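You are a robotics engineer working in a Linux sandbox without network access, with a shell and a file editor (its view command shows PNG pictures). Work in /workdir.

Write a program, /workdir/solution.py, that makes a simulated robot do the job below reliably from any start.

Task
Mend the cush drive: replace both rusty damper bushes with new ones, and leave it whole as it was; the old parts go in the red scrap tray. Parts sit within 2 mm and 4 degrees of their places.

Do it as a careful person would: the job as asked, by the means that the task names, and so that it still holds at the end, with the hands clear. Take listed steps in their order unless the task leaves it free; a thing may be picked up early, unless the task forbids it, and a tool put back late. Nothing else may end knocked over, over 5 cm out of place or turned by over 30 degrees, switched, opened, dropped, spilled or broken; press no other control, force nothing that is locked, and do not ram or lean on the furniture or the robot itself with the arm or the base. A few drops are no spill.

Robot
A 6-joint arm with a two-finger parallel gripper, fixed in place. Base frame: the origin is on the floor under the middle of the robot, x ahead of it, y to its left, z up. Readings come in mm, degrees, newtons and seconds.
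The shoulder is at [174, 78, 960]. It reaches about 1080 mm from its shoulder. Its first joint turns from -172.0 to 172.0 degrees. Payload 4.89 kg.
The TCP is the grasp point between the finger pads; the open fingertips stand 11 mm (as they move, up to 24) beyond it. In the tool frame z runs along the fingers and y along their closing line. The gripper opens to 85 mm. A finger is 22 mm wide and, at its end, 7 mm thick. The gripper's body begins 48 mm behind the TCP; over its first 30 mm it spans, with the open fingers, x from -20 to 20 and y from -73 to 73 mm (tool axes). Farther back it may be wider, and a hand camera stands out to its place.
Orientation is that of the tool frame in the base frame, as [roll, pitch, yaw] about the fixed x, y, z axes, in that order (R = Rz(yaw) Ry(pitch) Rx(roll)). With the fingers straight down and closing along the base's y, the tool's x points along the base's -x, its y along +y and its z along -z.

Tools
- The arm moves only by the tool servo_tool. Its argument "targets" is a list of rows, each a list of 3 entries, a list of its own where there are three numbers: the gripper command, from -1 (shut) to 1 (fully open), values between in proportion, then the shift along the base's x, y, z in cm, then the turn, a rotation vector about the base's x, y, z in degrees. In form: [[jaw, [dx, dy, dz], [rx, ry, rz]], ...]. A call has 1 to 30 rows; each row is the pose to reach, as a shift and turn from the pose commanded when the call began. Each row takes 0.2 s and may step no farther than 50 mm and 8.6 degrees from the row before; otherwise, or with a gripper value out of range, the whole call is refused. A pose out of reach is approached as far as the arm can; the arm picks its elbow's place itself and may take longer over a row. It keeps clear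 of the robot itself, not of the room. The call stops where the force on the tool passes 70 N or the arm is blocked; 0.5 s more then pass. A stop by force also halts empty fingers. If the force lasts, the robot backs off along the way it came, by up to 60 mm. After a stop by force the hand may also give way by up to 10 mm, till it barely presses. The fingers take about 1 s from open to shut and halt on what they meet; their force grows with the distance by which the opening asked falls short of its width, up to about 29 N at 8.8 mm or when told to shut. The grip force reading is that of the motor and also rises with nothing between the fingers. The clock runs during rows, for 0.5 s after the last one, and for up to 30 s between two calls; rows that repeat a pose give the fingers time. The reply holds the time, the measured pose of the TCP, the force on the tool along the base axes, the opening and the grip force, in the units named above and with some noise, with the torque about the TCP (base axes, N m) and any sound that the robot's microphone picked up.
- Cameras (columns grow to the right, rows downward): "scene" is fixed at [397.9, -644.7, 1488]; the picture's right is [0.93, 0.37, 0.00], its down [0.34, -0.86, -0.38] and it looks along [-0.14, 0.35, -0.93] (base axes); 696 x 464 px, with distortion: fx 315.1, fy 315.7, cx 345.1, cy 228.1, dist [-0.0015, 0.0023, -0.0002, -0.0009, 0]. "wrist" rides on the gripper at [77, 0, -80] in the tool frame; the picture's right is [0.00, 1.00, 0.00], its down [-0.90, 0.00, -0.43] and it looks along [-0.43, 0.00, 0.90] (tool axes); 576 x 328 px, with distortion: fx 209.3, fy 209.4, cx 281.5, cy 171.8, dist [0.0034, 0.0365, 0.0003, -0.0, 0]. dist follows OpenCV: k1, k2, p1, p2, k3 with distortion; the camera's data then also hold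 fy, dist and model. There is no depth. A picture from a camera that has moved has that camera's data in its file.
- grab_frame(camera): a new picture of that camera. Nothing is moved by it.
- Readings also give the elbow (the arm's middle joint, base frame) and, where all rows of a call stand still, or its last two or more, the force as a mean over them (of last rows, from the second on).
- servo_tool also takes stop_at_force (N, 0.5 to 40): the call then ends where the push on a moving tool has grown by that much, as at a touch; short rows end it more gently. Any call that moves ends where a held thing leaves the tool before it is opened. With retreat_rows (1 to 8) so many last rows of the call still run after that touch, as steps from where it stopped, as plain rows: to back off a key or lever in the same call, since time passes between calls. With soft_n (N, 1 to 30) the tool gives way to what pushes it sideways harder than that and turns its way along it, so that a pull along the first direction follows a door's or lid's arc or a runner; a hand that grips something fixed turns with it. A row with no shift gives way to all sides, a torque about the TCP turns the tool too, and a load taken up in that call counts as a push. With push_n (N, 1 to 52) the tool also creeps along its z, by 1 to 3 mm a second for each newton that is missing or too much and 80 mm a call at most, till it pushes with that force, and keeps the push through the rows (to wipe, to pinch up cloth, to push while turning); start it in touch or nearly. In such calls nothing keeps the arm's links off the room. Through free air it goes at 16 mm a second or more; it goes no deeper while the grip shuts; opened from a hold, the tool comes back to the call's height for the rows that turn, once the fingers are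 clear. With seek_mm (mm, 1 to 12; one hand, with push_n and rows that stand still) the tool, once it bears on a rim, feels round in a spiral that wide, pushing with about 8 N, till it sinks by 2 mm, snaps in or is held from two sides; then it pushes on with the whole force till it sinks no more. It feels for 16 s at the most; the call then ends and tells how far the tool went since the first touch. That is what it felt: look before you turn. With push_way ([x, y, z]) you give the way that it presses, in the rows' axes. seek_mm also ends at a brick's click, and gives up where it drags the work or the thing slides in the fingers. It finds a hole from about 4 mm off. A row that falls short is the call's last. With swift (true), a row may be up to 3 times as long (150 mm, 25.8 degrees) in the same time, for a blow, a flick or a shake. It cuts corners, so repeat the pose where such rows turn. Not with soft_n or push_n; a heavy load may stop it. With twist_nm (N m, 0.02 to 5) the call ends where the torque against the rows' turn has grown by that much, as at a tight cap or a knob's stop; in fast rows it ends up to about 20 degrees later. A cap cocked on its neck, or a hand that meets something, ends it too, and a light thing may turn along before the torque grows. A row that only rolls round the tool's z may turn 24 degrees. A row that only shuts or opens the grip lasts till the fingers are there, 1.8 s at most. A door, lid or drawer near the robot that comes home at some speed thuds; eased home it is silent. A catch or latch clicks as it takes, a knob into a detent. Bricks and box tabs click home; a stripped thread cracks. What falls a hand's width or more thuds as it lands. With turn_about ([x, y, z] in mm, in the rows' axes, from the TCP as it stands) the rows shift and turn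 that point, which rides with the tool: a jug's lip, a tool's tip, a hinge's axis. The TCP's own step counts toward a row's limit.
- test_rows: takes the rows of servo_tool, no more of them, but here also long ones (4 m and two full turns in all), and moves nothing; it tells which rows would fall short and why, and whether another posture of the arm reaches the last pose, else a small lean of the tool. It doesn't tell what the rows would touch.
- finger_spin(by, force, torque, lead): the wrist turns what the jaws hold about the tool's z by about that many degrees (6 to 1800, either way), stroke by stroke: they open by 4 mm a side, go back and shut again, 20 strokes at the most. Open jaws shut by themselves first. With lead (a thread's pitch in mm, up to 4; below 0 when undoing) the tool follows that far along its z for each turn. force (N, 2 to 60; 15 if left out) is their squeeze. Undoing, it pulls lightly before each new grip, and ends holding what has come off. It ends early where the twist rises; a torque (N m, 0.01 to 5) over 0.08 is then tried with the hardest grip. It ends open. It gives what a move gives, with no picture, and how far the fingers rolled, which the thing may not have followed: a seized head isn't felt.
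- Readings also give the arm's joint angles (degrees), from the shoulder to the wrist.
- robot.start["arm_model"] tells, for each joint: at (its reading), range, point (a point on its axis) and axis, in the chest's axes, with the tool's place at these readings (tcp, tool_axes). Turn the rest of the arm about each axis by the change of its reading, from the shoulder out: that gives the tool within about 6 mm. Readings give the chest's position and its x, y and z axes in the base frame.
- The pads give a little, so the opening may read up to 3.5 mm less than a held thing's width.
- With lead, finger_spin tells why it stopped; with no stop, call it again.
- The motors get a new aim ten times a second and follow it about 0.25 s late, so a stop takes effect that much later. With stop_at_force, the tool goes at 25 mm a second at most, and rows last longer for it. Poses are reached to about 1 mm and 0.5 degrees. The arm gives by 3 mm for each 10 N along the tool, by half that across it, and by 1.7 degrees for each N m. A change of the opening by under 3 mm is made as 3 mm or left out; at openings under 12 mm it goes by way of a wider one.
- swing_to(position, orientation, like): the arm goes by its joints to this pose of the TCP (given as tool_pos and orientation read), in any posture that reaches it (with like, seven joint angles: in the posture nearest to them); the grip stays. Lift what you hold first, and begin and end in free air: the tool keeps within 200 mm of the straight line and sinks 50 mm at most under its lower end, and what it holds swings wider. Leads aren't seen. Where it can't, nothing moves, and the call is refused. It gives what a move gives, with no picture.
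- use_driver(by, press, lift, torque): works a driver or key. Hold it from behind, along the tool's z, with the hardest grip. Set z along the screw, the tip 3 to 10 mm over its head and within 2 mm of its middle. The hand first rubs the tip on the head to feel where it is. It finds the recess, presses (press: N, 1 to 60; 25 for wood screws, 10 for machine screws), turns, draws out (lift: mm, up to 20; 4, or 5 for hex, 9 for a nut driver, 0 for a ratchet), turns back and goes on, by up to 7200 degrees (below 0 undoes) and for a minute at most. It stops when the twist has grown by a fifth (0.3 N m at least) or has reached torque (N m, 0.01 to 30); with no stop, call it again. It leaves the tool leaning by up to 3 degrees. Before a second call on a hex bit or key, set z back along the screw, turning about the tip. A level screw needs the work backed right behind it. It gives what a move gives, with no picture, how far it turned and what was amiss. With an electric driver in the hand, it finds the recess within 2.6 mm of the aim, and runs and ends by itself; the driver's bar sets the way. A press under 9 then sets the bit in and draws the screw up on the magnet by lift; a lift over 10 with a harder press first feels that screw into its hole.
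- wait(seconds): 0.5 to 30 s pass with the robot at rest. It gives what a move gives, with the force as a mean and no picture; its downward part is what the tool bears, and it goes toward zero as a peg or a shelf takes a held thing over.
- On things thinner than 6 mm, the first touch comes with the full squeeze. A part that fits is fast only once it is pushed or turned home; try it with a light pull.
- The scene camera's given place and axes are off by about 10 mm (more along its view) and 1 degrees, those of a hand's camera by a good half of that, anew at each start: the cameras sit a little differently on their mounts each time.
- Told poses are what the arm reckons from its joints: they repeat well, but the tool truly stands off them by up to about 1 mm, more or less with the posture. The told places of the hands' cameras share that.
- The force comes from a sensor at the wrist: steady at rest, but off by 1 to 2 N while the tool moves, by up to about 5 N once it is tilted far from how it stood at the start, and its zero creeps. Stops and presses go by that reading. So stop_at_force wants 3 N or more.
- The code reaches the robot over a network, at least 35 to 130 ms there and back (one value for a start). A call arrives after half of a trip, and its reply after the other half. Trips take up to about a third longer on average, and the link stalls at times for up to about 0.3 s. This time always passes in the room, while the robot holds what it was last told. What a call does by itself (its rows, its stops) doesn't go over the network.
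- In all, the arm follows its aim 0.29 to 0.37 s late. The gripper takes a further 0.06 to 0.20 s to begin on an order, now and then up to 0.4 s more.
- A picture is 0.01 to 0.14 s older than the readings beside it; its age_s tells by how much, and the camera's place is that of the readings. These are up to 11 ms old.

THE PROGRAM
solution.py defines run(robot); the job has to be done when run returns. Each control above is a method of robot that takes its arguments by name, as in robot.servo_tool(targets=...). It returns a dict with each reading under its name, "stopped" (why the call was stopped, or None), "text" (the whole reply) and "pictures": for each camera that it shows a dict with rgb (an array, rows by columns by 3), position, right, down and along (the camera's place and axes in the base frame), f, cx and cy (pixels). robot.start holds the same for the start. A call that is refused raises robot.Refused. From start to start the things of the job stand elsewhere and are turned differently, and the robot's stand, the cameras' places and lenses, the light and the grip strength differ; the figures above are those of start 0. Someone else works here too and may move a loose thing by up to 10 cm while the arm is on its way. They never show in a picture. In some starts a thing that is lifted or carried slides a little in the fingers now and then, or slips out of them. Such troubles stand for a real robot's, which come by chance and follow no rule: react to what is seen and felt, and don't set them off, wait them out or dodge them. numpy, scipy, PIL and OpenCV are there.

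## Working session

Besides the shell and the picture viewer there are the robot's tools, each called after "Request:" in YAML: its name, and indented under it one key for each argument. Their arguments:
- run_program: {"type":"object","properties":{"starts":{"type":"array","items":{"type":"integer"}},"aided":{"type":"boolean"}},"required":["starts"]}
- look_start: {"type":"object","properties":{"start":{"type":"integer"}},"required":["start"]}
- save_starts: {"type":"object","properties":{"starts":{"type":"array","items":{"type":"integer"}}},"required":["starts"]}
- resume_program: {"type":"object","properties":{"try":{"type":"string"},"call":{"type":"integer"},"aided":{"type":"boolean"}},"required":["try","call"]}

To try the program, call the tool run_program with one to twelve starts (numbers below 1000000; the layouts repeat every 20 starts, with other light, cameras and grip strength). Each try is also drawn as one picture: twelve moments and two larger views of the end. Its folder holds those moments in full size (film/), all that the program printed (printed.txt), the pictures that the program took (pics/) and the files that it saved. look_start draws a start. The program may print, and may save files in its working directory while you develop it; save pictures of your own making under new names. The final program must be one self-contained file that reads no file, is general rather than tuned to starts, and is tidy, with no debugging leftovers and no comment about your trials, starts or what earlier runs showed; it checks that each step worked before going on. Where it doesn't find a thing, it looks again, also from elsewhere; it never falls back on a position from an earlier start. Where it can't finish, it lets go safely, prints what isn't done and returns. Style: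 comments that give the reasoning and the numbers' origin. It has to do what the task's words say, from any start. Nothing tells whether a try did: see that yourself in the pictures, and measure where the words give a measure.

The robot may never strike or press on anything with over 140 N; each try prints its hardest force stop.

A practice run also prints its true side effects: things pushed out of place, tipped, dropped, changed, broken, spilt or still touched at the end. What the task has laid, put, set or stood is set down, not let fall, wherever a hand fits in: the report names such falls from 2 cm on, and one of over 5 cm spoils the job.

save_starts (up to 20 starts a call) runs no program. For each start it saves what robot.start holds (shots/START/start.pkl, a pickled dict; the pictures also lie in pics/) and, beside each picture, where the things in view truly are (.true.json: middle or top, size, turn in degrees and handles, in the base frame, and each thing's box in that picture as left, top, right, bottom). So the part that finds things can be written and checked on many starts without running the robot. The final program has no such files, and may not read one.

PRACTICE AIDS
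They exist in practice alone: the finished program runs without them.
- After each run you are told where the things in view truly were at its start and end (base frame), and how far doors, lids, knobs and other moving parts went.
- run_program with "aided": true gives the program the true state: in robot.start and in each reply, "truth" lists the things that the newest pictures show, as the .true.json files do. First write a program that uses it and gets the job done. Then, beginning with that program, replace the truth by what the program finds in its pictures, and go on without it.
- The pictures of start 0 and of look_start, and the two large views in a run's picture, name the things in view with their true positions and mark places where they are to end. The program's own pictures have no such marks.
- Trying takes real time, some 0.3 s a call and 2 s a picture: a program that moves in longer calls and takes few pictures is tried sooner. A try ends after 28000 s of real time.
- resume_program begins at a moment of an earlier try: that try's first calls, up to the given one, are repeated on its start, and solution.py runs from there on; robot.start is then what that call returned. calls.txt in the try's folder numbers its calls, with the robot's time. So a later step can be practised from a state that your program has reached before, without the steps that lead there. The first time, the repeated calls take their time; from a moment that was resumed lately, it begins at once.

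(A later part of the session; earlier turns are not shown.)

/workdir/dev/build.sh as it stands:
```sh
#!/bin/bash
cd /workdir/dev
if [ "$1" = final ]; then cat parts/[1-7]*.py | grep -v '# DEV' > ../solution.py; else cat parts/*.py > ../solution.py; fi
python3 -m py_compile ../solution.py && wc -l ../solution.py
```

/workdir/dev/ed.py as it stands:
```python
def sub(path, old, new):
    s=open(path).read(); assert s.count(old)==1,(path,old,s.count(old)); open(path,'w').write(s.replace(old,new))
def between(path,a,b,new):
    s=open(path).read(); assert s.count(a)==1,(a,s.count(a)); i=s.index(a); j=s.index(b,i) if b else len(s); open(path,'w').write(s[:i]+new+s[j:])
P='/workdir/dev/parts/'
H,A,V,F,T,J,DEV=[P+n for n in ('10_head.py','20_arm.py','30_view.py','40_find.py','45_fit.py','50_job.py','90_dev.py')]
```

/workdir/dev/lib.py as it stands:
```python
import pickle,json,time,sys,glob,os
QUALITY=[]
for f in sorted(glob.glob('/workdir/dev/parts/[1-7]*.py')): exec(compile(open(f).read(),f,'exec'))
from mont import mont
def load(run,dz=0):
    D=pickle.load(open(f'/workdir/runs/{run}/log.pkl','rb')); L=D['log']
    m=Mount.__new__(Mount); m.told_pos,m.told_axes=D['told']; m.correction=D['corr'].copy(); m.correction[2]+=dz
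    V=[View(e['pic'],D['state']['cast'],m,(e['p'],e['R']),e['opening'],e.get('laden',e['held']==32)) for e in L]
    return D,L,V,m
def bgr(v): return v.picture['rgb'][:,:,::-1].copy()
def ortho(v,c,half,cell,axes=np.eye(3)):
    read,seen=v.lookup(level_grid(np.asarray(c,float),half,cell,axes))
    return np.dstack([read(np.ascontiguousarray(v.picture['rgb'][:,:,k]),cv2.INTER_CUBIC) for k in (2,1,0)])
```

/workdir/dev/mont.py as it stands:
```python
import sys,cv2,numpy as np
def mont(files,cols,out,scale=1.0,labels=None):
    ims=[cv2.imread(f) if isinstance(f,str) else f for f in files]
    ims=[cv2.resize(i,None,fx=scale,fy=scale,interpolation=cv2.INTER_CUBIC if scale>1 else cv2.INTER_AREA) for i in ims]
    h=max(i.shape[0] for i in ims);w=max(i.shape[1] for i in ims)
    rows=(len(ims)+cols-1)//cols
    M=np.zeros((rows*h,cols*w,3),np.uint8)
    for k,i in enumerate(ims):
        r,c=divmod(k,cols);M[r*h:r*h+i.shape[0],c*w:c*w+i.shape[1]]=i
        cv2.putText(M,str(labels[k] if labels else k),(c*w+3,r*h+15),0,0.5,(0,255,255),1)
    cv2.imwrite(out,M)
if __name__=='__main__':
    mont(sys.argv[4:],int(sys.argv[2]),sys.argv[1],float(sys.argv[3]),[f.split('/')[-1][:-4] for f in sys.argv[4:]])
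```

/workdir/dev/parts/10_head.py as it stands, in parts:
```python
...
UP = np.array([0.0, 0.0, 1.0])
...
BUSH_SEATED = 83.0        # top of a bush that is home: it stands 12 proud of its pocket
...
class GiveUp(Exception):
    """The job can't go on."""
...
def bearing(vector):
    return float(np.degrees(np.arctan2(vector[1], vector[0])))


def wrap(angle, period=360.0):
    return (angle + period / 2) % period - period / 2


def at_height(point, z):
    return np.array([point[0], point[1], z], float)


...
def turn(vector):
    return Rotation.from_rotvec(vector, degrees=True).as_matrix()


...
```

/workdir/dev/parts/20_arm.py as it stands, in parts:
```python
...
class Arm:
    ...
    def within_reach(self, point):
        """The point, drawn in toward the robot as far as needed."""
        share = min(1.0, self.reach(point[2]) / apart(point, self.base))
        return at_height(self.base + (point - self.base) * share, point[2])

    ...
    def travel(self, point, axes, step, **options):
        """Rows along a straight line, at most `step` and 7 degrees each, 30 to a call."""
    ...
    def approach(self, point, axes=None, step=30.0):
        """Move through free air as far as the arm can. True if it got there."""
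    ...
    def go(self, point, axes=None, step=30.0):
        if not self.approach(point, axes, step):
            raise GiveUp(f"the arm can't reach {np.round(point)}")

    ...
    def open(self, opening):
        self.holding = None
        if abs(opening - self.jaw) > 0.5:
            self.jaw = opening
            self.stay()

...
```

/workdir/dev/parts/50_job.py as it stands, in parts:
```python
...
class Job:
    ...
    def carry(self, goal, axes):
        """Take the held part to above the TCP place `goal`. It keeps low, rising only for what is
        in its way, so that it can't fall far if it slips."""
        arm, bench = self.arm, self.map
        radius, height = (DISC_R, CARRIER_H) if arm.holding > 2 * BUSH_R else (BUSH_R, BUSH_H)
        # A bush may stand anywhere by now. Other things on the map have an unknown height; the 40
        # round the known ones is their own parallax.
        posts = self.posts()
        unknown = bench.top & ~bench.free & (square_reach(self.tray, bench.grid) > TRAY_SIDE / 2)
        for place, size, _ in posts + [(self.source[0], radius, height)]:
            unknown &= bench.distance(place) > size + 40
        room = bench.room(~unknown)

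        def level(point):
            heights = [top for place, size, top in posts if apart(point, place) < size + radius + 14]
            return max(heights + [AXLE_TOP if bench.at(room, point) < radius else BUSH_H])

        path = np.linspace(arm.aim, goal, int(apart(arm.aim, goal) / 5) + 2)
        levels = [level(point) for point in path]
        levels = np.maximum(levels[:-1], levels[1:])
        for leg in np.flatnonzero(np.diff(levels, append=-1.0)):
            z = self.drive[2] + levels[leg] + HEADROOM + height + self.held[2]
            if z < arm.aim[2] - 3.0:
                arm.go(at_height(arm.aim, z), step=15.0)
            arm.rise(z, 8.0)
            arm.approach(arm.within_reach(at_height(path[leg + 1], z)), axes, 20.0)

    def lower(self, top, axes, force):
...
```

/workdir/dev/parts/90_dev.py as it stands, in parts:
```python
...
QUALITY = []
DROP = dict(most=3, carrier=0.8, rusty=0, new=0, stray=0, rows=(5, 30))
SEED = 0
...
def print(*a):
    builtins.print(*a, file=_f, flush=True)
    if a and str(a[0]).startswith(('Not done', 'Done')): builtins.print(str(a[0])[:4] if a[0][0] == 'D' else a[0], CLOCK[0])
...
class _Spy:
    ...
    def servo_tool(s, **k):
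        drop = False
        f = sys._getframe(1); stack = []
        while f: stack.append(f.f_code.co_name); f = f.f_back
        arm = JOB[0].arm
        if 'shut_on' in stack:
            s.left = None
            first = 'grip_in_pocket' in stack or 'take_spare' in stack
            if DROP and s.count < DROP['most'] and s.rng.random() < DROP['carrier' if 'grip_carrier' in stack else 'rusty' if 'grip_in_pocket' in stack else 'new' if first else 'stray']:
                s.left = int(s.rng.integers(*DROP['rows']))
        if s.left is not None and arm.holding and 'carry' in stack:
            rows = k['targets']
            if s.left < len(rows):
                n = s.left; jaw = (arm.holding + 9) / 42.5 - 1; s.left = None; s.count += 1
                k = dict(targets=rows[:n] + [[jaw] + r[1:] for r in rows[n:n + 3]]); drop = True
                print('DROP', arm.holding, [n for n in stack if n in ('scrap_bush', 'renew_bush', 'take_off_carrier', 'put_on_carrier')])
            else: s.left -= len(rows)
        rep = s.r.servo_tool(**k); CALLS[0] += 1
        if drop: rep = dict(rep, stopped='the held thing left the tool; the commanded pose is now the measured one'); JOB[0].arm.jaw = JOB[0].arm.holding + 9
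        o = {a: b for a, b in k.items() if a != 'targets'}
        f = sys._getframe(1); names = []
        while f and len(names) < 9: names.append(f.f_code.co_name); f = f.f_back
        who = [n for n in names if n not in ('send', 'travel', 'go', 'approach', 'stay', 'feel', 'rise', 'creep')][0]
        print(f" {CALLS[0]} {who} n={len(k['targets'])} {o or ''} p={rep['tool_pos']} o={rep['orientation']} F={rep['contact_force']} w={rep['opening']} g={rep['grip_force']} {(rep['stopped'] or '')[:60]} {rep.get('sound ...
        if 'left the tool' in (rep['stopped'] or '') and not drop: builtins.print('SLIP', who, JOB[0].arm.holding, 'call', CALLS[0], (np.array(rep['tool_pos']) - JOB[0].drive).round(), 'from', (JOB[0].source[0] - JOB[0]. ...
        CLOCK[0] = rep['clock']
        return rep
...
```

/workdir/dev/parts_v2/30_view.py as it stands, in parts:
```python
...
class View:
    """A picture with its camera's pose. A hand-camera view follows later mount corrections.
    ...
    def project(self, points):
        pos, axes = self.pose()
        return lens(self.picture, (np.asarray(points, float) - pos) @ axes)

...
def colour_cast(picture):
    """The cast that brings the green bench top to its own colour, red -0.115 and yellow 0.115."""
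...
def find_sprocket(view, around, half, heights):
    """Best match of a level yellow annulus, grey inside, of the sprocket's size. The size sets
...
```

```bash
cd /workdir/dev; cat > t23.py <<'E'
from lib import *
D,L,V,m=load('027_start76')
sc=D['start']['pictures']['scene']
ims=[cv2.resize(sc['rgb'][:,:,::-1],(576,384))[:328]]+[bgr(v) for v in V[:5]]
mont(ims,3,'a.png',0.8,None)
print('cast scene',colour_cast(sc))
hs=960+np.arange(-260.0,20.0,20.0)
print(find_sprocket(View(sc,colour_cast(sc)),np.array([60,0,960.]),1000,hs))
for e in L:
    c=colour_cast(e['pic']); v=View(e['pic'],c,m,(e['p'],e['R']))
    u=v.project(np.array([410+60,-685,838.])).astype(int)
    ok=0<=u[0]<576 and 0<=u[1]<328
    print(e['p'].round(),np.round(c,2),find_sprocket(v,e['p'],350,hs),(v.red[u[1],u[0]],v.yellow[u[1],u[0]],e['pic']['rgb'][u[1],u[0]]) if ok else '')
E
python3 t23.py
```

```text
cast scene (np.float32(-0.07534338), np.float32(-0.090883724))
(0.5195797681808472, array([ 404., -696.,  840.]))
[-222. -732. 1148.] [-0.04 -0.07] (0.021726395934820175, array([ -130.5, -1043.9,   960. ])) 
[-222. -732. 1148.] [-0.04 -0.07] (0.02313833311200142, array([ -130.5, -1043.9,   960. ])) 
[-221. -731. 1148.] [-0.04 -0.07] (0.02028072625398636, array([ -128.8, -1047.4,   960. ])) (np.float32(0.19446445), np.float32(0.55369186), array([128, 108,  64], dtype=uint8))
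[-220. -731. 1148.] [-0.04 -0.07] (0.13173669576644897, array([ 111.9, -791.2,  920. ])) 
[-220. -731. 1148.] [-0.04 -0.07] (0.1336556226015091, array([ 111.9, -791.2,  920. ])) 
[-220. -731. 1148.] [-0.04 -0.07] (0.13327303528785706, array([ 111.9, -791.2,  920. ])) 
[-220. -731. 1148.] [-0.04 -0.07] (0.13425029814243317, array([ 111.9, -791.2,  920. ])) 
[-220. -731. 1148.] [-0.04 -0.07] (0.1335781216621399, array([ 111.9, -791.2,  920. ])) 
[-220. -731. 1148.] [-0.04 -0.07] (0.1346314698457718, array([ 111.9, -791.2,  920. ])) 
[-220. -731. 1148.] [-0.04 -0.07] (0.1331949234008789, array([ 111.9, -791.2,  920. ])) 
[-220. -731. 1148.] [-0.04 -0.07] (0.13533441722393036, array([ 111.9, -791.2,  920. ])) 
[-220. -731. 1148.] [-0.04 -0.07] (0.13269096612930298, array([ 111.9, -791.2,  920. ])) 
[-220. -731. 1148.] [-0.04 -0.07] (0.13297748565673828, array([ 111.9, -791.2,  920. ])) 
[-220. -731. 1148.] [-0.04 -0.07] (0.13199718296527863, array([ 111.9, -791.2,  920. ])) 
[-220. -731. 1148.] [-0.03 -0.07] (0.13172021508216858, array([ 111.9, -791.2,  920. ])) 
[-220. -731. 1148.] [-0.05 -0.07] (0.12135596573352814, array([  79.9, -827.3,  920. ])) (np.float32(0.08903218), np.float32(0.050323717), array([114, 110, 112], dtype=uint8))
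[-220. -731. 1148.] [-0.04 -0.06] (0.12331753969192505, array([ 108. , -823.3,  900. ])) 
[-220. -731. 1148.] [-0.04 -0.06] (0.12215868383646011, array([ 107.9, -823.3,  900. ])) 
```

View /workdir/dev/a.png

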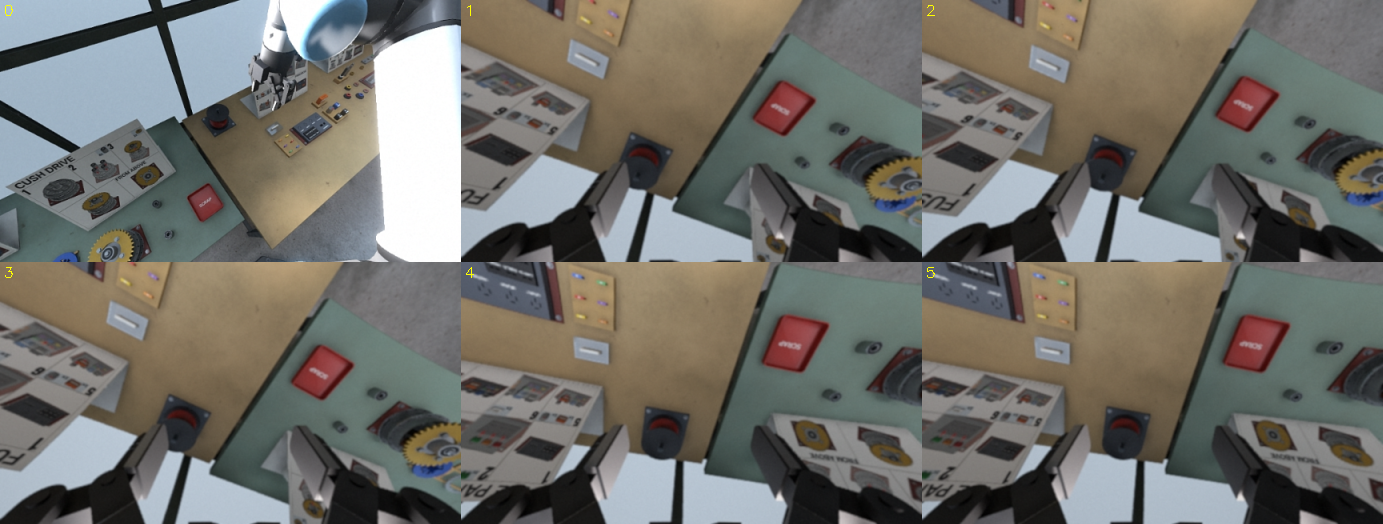

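```bash
cd /workdir; head -12 runs/027_start76/dev.txt | cut -c1-200; python3 - <<'E'
import pickle
D=pickle.load(open('/workdir/runs/027_start76/log.pkl','rb')); s=D['start']
print({k:v for k,v in s.items() if k not in('pictures','truth','text')})
E
cat > /workdir/solution.py <<'E'
import numpy as np
def run(robot):
    p=np.array(robot.start['tool_pos'])
    for name,d in dict(line=[62,5.6,-8.8],flat=[62,5.6,0],down=[0,0,-8.8],inw=[3,8,0],outw=[-1,-3,0]).items():
        print(name, robot.test_rows(targets=[[1,d,[0,0,0]]])['text'][:330])
    d=np.array([62,5.6,-8.8])/14
    r=robot.servo_tool(targets=[[1,(d*k).tolist(),[0,0,3*k]] for k in range(1,15)]); print(r['text'][:600])
E
```

```text
 1 look_down_on n=15  p=[-222.3, -731.9, 1148.5] o=[179.9, 0.0, 177.2] F=[0.0, -0.1, -0.4] w=85.2 g=0.1  
 2 look_down_on n=14  p=[-222.5, -732.0, 1148.3] o=[180.0, 0.0, 177.2] F=[-0.2, -0.3, -0.1] w=85.2 g=0.1  
 3 look_down_on n=9  p=[-222.5, -731.9, 1148.2] o=[-180.0, 0.1, 116.6] F=[0.0, 0.0, -0.1] w=85.2 g=0.0  
[view 0 look_down_on call 4]
 5 look_down_on n=13  p=[-222.5, -731.9, 1148.2] o=[180.0, 0.1, 116.7] F=[0.1, 0.0, -0.1] w=85.2 g=0.0  
 6 look_down_on n=13  p=[-222.5, -731.9, 1148.2] o=[180.0, 0.1, 116.7] F=[0.1, 0.0, -0.2] w=85.2 g=0.1  
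 7 look_down_on n=1  p=[-222.5, -731.9, 1148.2] o=[-180.0, 0.1, 114.0] F=[0.0, 0.0, -0.2] w=85.2 g=0.2  
[view 1 look_down_on call 8]
 9 measure_drive n=23  p=[-221.0, -731.4, 1148.2] o=[-180.0, 0.1, 114.0] F=[-0.1, -0.3, -0.2] w=85.2 g=0.0  
 10 measure_drive n=23  p=[-221.1, -731.4, 1148.2] o=[-180.0, 0.1, 114.0] F=[0.0, -0.3, -0.2] w=85.2 g=0.0  
 11 measure_drive n=1  p=[-220.8, -731.4, 1148.1] o=[-179.8, -0.3, 117.4] F=[-0.2, -0.2, -0.2] w=85.2 g=0.0  
[view 2 measure_drive call 12]
{'stopped': None, 'clock': 0.0, 'tool_pos': [-248.6, -735.2, 1152.2], 'orientation': [-180.0, 0.0, -179.9], 'contact_force': [0.0, 0.0, 0.0], 'wrist_torque': [0.0, 0.0, 0.0], 'opening': 85.2, 'grip_force': 0.1, 'joint angles': [-122.5, 51.3, 0.0, 13.3, 64.6, 90.0, -122.5], 'elbow': [-112.1, -283.0, 1226.1], 'chest position': [-0.0, 0.1, 960.0], 'chest axes': [[1.0, 0.0004, 0.0], [-0.0004, 1.0, 0.0], [0.0, 0.0, 1.0]], 'arm_model': {'at': [-122.47, 51.26, 0.0, 13.33, 64.63, 90.0, -122.5], 'range': [[-170.0, 170.0], [-95.0, 112.0], [0.0, 0.0], [2.0, 164.0], [-66.0, 273.0], [-170.0, 170.0], [-175.0, 175.0]], 'point': [[60.0, 0.0, 0.0], [176.4, -74.1, 0.0], [176.4, -74.1, 0.0], [-112.1, -283.5, 265.9], [-302.2, -582.2, 434.1], [-195.0, -650.4, 434.1], [-248.7, -734.8, 334.2]], 'axis': [[0.0, 0.0, 1.0], [0.8437, -0.5368, 0.0], [0.0, 0.0, 0.0], [0.8437, -0.5368, 0.0], [-0.8437, 0.5368, 0.0], [0.5368, 0.8437, -0.0007], [-0.0004, -0.0006, -1.0]], 'slides': [False, False, False, False, False, False, False], 'tcp': [-248.8, -734.9, 192.2], 'tool_axes': [[-1.0, -0.0005, 0.0004], [-0.0005, 1.0, -0.0006], [-0.0004, -0.0006, -1.0]]}}
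```

Request:
run_program:
  starts: [76]
  aided: true

```text
start 76: the program ran to its end; ended at 1 s after 6 calls; force stops 0; side effects: none; picture: runs/028_start76/film.png
truly, at the start (base frame, mm): damper bush middle [236.0, -777.0, 755.0], turned -12.0 degrees; damper bush middle [242.0, -637.0, 755.0], turned 70.0 degrees; sprocket carrier middle [410.0, -685.0, 829.0], turned -180.0 degrees; cush scrap top [55.0, -665.0, 744.0], turned -180.0 degrees
truly, at the end (base frame, mm): damper bush middle [236.0, -777.0, 755.0], turned -12.0 degrees; damper bush middle [242.0, -637.0, 755.0], turned 70.0 degrees; sprocket carrier middle [410.0, -685.0, 829.0], turned -180.0 degrees; cush scrap top [55.0, -665.0, 744.0], turned -180.0 degrees
line would fall short: row 1 (row 1: the arm would meet the robot's body; short by 600.0 mm and 0.0 degrees; another posture of the arm reaches the last pose)
flat would fall short: row 1 (row 1: the arm would meet the robot's body; short by 590.0 mm and 0.0 degrees; another posture of the arm reaches the last pose)
down would fall short: row 1 (row 1: the arm would meet the robot's body; short by 58.0 mm and 0.0 degrees; no clear posture reaches the last pose from here)
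inw would fall short: row 1 (row 1: the arm would meet the robot's body; short by 76.0 mm and 0.0 degrees; no clear posture reaches the last pose from here)
outw would fall short: row 1 (row 1: joint 3 at its end (1 is at the shoulder); short by 23.0 mm and 0.0 degrees; no clear posture reaches the last pose from here)
clock: 1.2
tool_pos: [-221.3, -732.2, 1148.5]
orientation: [179.9, 0.1, -178.2]
contact_force: [-0.1, 0.0, -0.2]
wrist_torque: [0.01, -0.04, 0.0]
opening: 85.2
grip_force: 0.1
joint angles: [-120.9, 45.9, 0.0, 23.9, 69.7, 90.0, -122.7]
elbow: [-90.9, -266.0, 1256.0]
out of reach, approached as far as the arm can: row 1 (row 1: the arm would meet the robot's body; short by 17.0 mm and 1.0 degrees)
joints allow a turn about the tool's z of: [290.0, -50.0]
chest position: [-0.0, 0.1, 960.0]
chest axes: [[1.0, 0.0001, 0.0], [-0.0001, 1.0, 0.0], [0.0, 0.0, 1.0]]
```

```bash
cd /workdir; cat > /workdir/solution.py <<'E'
import numpy as np
def run(robot):
    p=np.array(robot.start['tool_pos']); b=np.array([60,0,0.])
    print(np.round(robot.start['pictures']['scene']['position']))
    r0=np.hypot(*(p-b)[:2]); a0=np.arctan2(p[1],p[0]-60)
    def P(a,r,z): return np.array([60+r*np.cos(a),r*np.sin(a),z])
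    goal=np.array([390,-660,1060.]); r1=np.hypot(330,660); a1=np.arctan2(-660,330)
    def T(name,pts): print(name, robot.test_rows(targets=[[1,((q-p)/10).tolist(),[0,0,0]] for q in pts])['text'][:150])
    T('arc',[P(a,r0,p[2]) for a in np.linspace(a0,a1,12)[1:]]+[goal])
    T('spiral',[P(a0+(a1-a0)*t,r0+(r1-r0)*t,p[2]+(1060-p[2])*t) for t in np.linspace(0,1,12)[1:]])
    for dz in (-150,-80,80):
        for r in (500,650,750,800,840):
            T(f'{dz} {r}',[P(a0,r,p[2]+dz),P(a0+.4,r,p[2]+dz)])
    try: r=robot.swing_to(position=goal.tolist(),orientation=[180,0,116.],like=robot.start['joint angles']); print(r['text'][:400])
    except robot.Refused as e: print(e)
E
```

```text
(no output)
```

Request:
run_program:
  starts: [76]
  aided: true

```text
start 76: the program ran to its end; ended at 4 s after 18 calls; force stops 0; side effects: none; picture: runs/029_start76/film.png
truly, at the start (base frame, mm): damper bush middle [236.0, -777.0, 755.0], turned -12.0 degrees; damper bush middle [242.0, -637.0, 755.0], turned 70.0 degrees; sprocket carrier middle [410.0, -685.0, 829.0], turned -180.0 degrees; cush scrap top [55.0, -665.0, 744.0], turned -180.0 degrees
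truly, at the end (base frame, mm): damper bush middle [236.0, -777.0, 755.0], turned -12.0 degrees; damper bush middle [242.0, -637.0, 755.0], turned 70.0 degrees; sprocket carrier middle [410.0, -685.0, 829.0], turned -180.0 degrees; cush scrap top [55.0, -665.0, 744.0], turned -180.0 degrees; cush drive leaflet middle [314.0, -955.0, 873.0], turned -176.0 degrees; steel plate middle [618.0, -618.0, 750.0], turned -159.0 degrees; pressure plate middle [618.0, -762.0, 760.0], turned -170.0 degrees; plate rest middle [688.0, -690.0, 744.0], turned -180.0 degrees
[  46. -506. 1489.]
arc every row is in reach
spiral every row is in reach
-150 500 would fall short: row 1, 2 (row 1: the arm would meet the robot's body; short by 324.0 mm and 0.0 degrees; another posture of the arm reaches the last
-150 650 would fall short: row 1, 2 (row 1: the arm would meet the robot's body; short by 200.0 mm and 0.0 degrees; another posture of the arm reaches the last
-150 750 would fall short: row 1, 2 (row 1: the arm would meet the robot's body; short by 141.0 mm and 0.0 degrees; another posture of the arm reaches the last
-150 800 would fall short: row 1, 2 (row 1: the arm would meet the robot's body; short by 116.0 mm and 0.0 degrees; another posture of the arm reaches the last
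-150 840 every row is in reach
-80 500 would fall short: row 1, 2 (row 1: the arm would meet the robot's body; short by 298.0 mm and 0.0 degrees; another posture of the arm reaches the last
-80 650 would fall short: row 1, 2 (row 1: the arm would meet the robot's body; short by 158.0 mm and 0.0 degrees; another posture of the arm reaches the last
-80 750 would fall short: row 1, 2 (row 1: the arm would meet the robot's body; short by 81.0 mm and 0.0 degrees; another posture of the arm reaches the last 
-80 800 would fall short: row 1, 2 (row 1: the arm would meet the robot's body; short by 45.0 mm and 0.0 degrees; another posture of the arm reaches the last 
-80 840 every row is in reach
80 500 would fall short: row 1, 2 (row 1: the arm would meet the robot's body; short by 296.0 mm and 0.0 degrees; another posture of the arm reaches the last
80 650 would fall short: row 1, 2 (row 1: the arm would meet the robot's body; short by 153.0 mm and 0.0 degrees; another posture of the arm reaches the last
80 750 every row is in reach
80 800 would fall short: row 1, 2 (row 1: joint 3 at its end (1 is at the shoulder); short by 67.0 mm and 0.0 degrees; no clear posture reaches the last pose
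80 840 would fall short: row 1, 2 (row 1: joint 3 at its end (1 is at the shoulder); short by 83.0 mm and 0.0 degrees; no clear posture reaches the last pose
clock: 4.1
tool_pos: [390.3, -660.2, 1059.7]
orientation: [-179.8, 0.1, 116.0]
contact_force: [-0.1, -0.4, -0.3]
wrist_torque: [0.05, -0.04, 0.0]
opening: 85.2
grip_force: 0.1
joint angles: [-73.8, 33.3, 0.0, 58.6, 92.2, 90.2, -9.8]
elbow: [132.1, -222.0, 1315.0]
chest position: [-0.0, 0.1, 960.0]
chest axes: [[1.0, 0.0001, 0.0], [-0.0001, 1.0, 0.0], [0.0, 0.0, 1.0]]
```

```bash
cd /workdir; cat runs/029_start76/printed.txt | cut -c1-130 | head -20; python3 - <<'E'
import pickle,glob,numpy as np
for f in sorted(glob.glob('/workdir/shots/*/start.pkl'),key=lambda f:int(f.split('/')[-2])):
    s=pickle.load(open(f,'rb')); print(f.split('/')[-2],np.round(s['tool_pos']).tolist(),s['joint angles'][:4],np.round(s['pictures']['scene']['position']).tolist())
E
```

```text
[  46. -506. 1489.]
arc every row is in reach
spiral every row is in reach
-150 500 would fall short: row 1, 2 (row 1: the arm would meet the robot's body; short by 324.0 mm and 0.0 degrees; another postur
-150 650 would fall short: row 1, 2 (row 1: the arm would meet the robot's body; short by 200.0 mm and 0.0 degrees; another postur
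-150 750 would fall short: row 1, 2 (row 1: the arm would meet the robot's body; short by 141.0 mm and 0.0 degrees; another postur
-150 800 would fall short: row 1, 2 (row 1: the arm would meet the robot's body; short by 116.0 mm and 0.0 degrees; another postur
-150 840 every row is in reach
-80 500 would fall short: row 1, 2 (row 1: the arm would meet the robot's body; short by 298.0 mm and 0.0 degrees; another posture
-80 650 would fall short: row 1, 2 (row 1: the arm would meet the robot's body; short by 158.0 mm and 0.0 degrees; another posture
-80 750 would fall short: row 1, 2 (row 1: the arm would meet the robot's body; short by 81.0 mm and 0.0 degrees; another posture 
-80 800 would fall short: row 1, 2 (row 1: the arm would meet the robot's body; short by 45.0 mm and 0.0 degrees; another posture 
-80 840 every row is in reach
80 500 would fall short: row 1, 2 (row 1: the arm would meet the robot's body; short by 296.0 mm and 0.0 degrees; another posture 
80 650 would fall short: row 1, 2 (row 1: the arm would meet the robot's body; short by 153.0 mm and 0.0 degrees; another posture 
80 750 every row is in reach
80 800 would fall short: row 1, 2 (row 1: joint 3 at its end (1 is at the shoulder); short by 67.0 mm and 0.0 degrees; no clear po
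80 840 would fall short: row 1, 2 (row 1: joint 3 at its end (1 is at the shoulder); short by 83.0 mm and 0.0 degrees; no clear po
clock: 4.1
tool_pos: [390.3, -660.2, 1059.7]
0 [418.0, -288.0, 1150.0] [-55.8, -7.0, 0.0, 95.5] [398.0, -645.0, 1488.0]
1 [400.0, -165.0, 1049.0] [-46.6, -18.0, 0.0, 118.7] [399.0, 491.0, 1490.0]
2 [202.0, 486.0, 1076.0] [58.4, 0.3, 0.0, 99.5] [226.0, 644.0, 1329.0]
3 [547.0, -215.0, 1076.0] [-38.3, 3.9, 0.0, 95.8] [399.0, 639.0, 1491.0]
4 [605.0, 74.0, 1097.0] [-6.4, 5.9, 0.0, 90.5] [409.0, 644.0, 1492.0]
5 [-25.0, 504.0, 1119.0] [84.4, 0.3, 0.0, 93.2] [395.0, 507.0, 1489.0]
6 [387.0, 276.0, 1122.0] [21.9, -11.6, 0.0, 103.4] [397.0, 644.0, 1488.0]
7 [554.0, -86.0, 1106.0] [-25.4, -1.0, 0.0, 96.4] [411.0, 495.0, 1493.0]
8 [399.0, -498.0, 1094.0] [-68.6, 13.2, 0.0, 82.4] [56.0, -651.0, 1488.0]
9 [558.0, -54.0, 1068.0] [-21.6, -0.3, 0.0, 101.2] [409.0, 644.0, 1492.0]
10 [131.0, 470.0, 1094.0] [65.0, -4.5, 0.0, 101.6] [396.0, 501.0, 1487.0]
11 [379.0, -370.0, 1056.0] [-65.2, -1.7, 0.0, 104.5] [396.0, -643.0, 1489.0]
12 [12.0, 560.0, 1140.0] [81.1, 7.3, 0.0, 82.7] [216.0, 497.0, 1488.0]
13 [402.0, -299.0, 1107.0] [-58.4, -7.7, 0.0, 102.3] [407.0, 489.0, 1334.0]
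14 [562.0, 178.0, 1089.0] [5.0, 3.7, 0.0, 94.1] [229.0, 494.0, 1492.0]
15 [606.0, -146.0, 1053.0] [-28.7, 8.9, 0.0, 93.5] [398.0, 489.0, 1492.0]
16 [-160.0, -759.0, 1058.0] [-116.0, 42.6, 0.0, 43.4] [395.0, -508.0, 1330.0]
17 [271.0, -450.0, 1131.0] [-80.5, -1.7, 0.0, 93.4] [406.0, -647.0, 1488.0]
18 [607.0, 113.0, 1092.0] [-2.2, 7.2, 0.0, 89.8] [400.0, 490.0, 1331.0]
19 [557.0, -65.0, 1063.0] [-22.9, -0.1, 0.0, 101.8] [407.0, 495.0, 1490.0]
```

```bash
cd /workdir/dev && python3 - <<'E'
from ed import *
between(A,"        for _ in range(2):\n            stopped = self.travel(point, axes, step)","    def go(self",'''        left = np.inf
        while np.linalg.norm(self.pos - point) < left - 4.0:
            left = np.linalg.norm(self.pos - point)
            stopped = self.travel(point, axes, step)
            if stopped:
                raise GiveUp(f"the arm was stopped on its way: {stopped}")
            if np.linalg.norm(self.pos - point) < 4.0:
                return True
            # Far round, a straight line leads the elbow into the robot's own mast. Swinging the
            # first joint on a little gets it past.
            swing = wrap(bearing(point - self.base) - bearing(self.pos - self.base))
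            if abs(swing) > 8.0 and not self.holding:
                turned = turn(np.copysign(8.0, swing) * UP) @ (self.pos - self.base)
                self.travel(self.base + turned, None, step)
        # A row that falls short ends the call, so the turn is finished on the spot.
        self.aim = self.pos
        self.travel(self.pos, axes, step)
        return False

''')
E
cat > t24.py <<'E'
from lib import *
ims=[]
for s in (74,78):
    D,L,V,m=load(f'027_start{s}')
    print([(i,e['tag']) for i,e in enumerate(L)][17:30], [t for e in L[-8:] for t in e['truth'] or [] if 'carrier' in t['name']][-1])
    k=[i for i,e in enumerate(L) if e['tag']=='look_round'][-6]
    ims+=[bgr(v) for v in V[k-1:k+2]]
mont(ims,3,'a.png',0.8,None)
E
python3 t24.py; grep -B4 -A1 DROP ../runs/027_start7[48]/dev.txt | cut -c1-130
```

```text
[(17, 'sight'), (18, 'sight'), (19, 'look_down_on'), (20, 'look_round'), (21, 'look_round'), (22, 'look_round'), (23, 'sight'), (24, 'sight'), (25, 'look_down_on'), (26, 'look_round'), (27, 'look_round'), (28, 'look_round'), (29, 'look_down_on')] {'name': 'sprocket carrier', 'centre': [517.0, 40.0, 767.0], 'size': [152.0, 152.0, 54.0], 'yaw': 3.0, 'tilt': 180, 'foot_top_z': [740.0, 794.0]}
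[(17, 'sight'), (18, 'sight'), (19, 'look_down_on'), (20, 'look_round'), (21, 'look_round'), (22, 'look_round'), (23, 'look_down_on'), (24, 'look_round'), (25, 'look_round'), (26, 'look_round'), (27, 'look_down_on'), (28, 'look_round'), (29, 'look_round')] {'name': 'sprocket carrier', 'centre': [470.0, 112.0, 778.0], 'size': [152.0, 152.0, 54.0], 'yaw': 40.0, 'tilt': 172, 'foot_top_z': [739.0, 818.0]}
../runs/027_start74/dev.txt-   q [(0.85, 1.0, [0.01])]
../runs/027_start74/dev.txt-[view 24 sight call 72]
../runs/027_start74/dev.txt-park [558.   7. 740.] 25.0
../runs/027_start74/dev.txt- 74 carry n=10  p=[634.9, 309.8, 935.6] o=[179.9, 0.1, 179.8] F=[-1.2, -0.5, -6.7] w=42.0 g=21.9  
../runs/027_start74/dev.txt:DROP 42.0 ['take_off_carrier']
../runs/027_start74/dev.txt- 75 carry n=5  p=[610.1, 213.3, 936.3] o=[-179.9, 0.1, 179.8] F=[-1.5, -0.3, -0.3] w=51.6 g=0.1 the he
--
../runs/027_start78/dev.txt-   q [(0.82, 1.0, [-0.09])]
../runs/027_start78/dev.txt-[view 18 sight call 49]
../runs/027_start78/dev.txt-park [442. -50. 740.] 22.0
../runs/027_start78/dev.txt- 51 carry n=10  p=[535.3, 309.9, 935.8] o=[-179.9, 0.1, 179.7] F=[0.6, -0.8, -5.5] w=42.0 g=21.9  
../runs/027_start78/dev.txt:DROP 42.0 ['take_off_carrier']
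../runs/027_start78/dev.txt- 52 carry n=4  p=[515.3, 233.4, 935.2] o=[-180.0, 0.2, 179.7] F=[1.2, 0.0, -0.4] w=51.5 g=0.0 the held
```

View /workdir/dev/a.png

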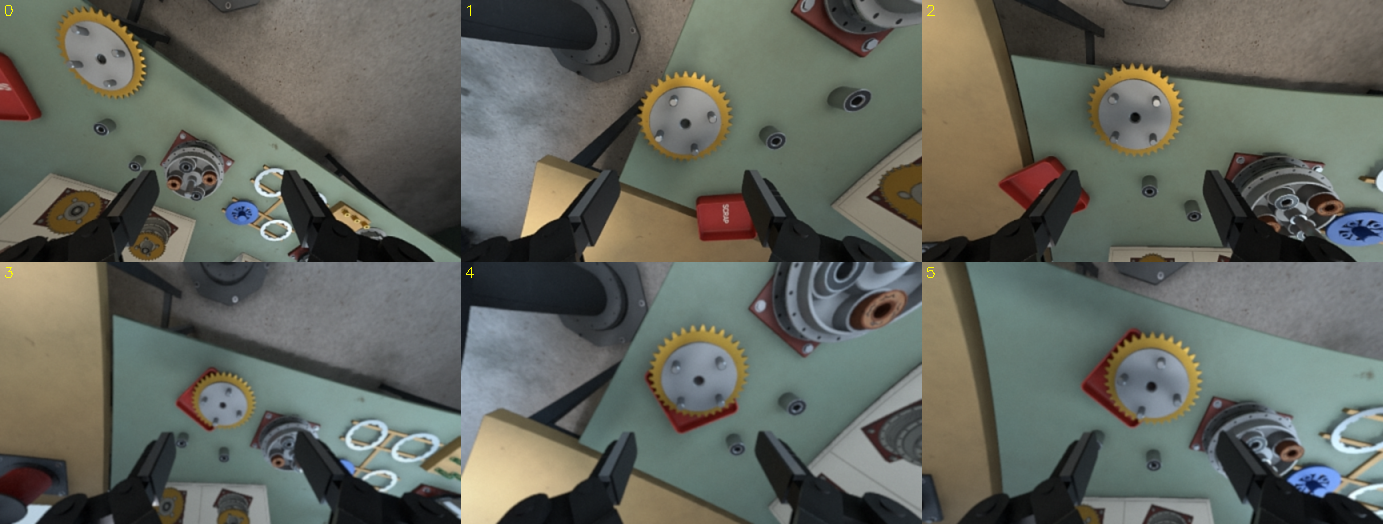

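```bash
cd /workdir/dev; python3 - <<'E'
from ed import *
sub(J,'''        levels = np.maximum(levels[:-1], levels[1:])
''','''        levels = np.maximum(levels[:-1], levels[1:])
        # What falls on the hub's edge is thrown about, so the hand neither halts nor turns there.
        levels[levels >= BUSH_SEATED] = levels.max()
''')
sub(J,'''            arm.approach(arm.within_reach(at_height(path[leg + 1], z)), axes, 20.0)''','''            arm.approach(arm.within_reach(at_height(path[leg + 1], z)),
                         axes if levels[leg] == levels.min() else None, 20.0)''')
sub(DEV,"DROP = dict(most=3, carrier=0.8, rusty=0, new=0, stray=0, rows=(5, 30))","DROP = None # dict(most=3, carrier=0.8, rusty=0, new=0, stray=0, rows=(5, 30))")
sub(DEV,"""{(rep['stopped'] or '')[:60]} {rep.get('sound','')}""","""{(rep['stopped'] or '')[:60]} {rep.get('sound','')}{[l[45:130] for l in rep['text'].splitlines() if 'out of reach' in l] or ''}""")
E
./build.sh
```

```text
1582 ../solution.py
```

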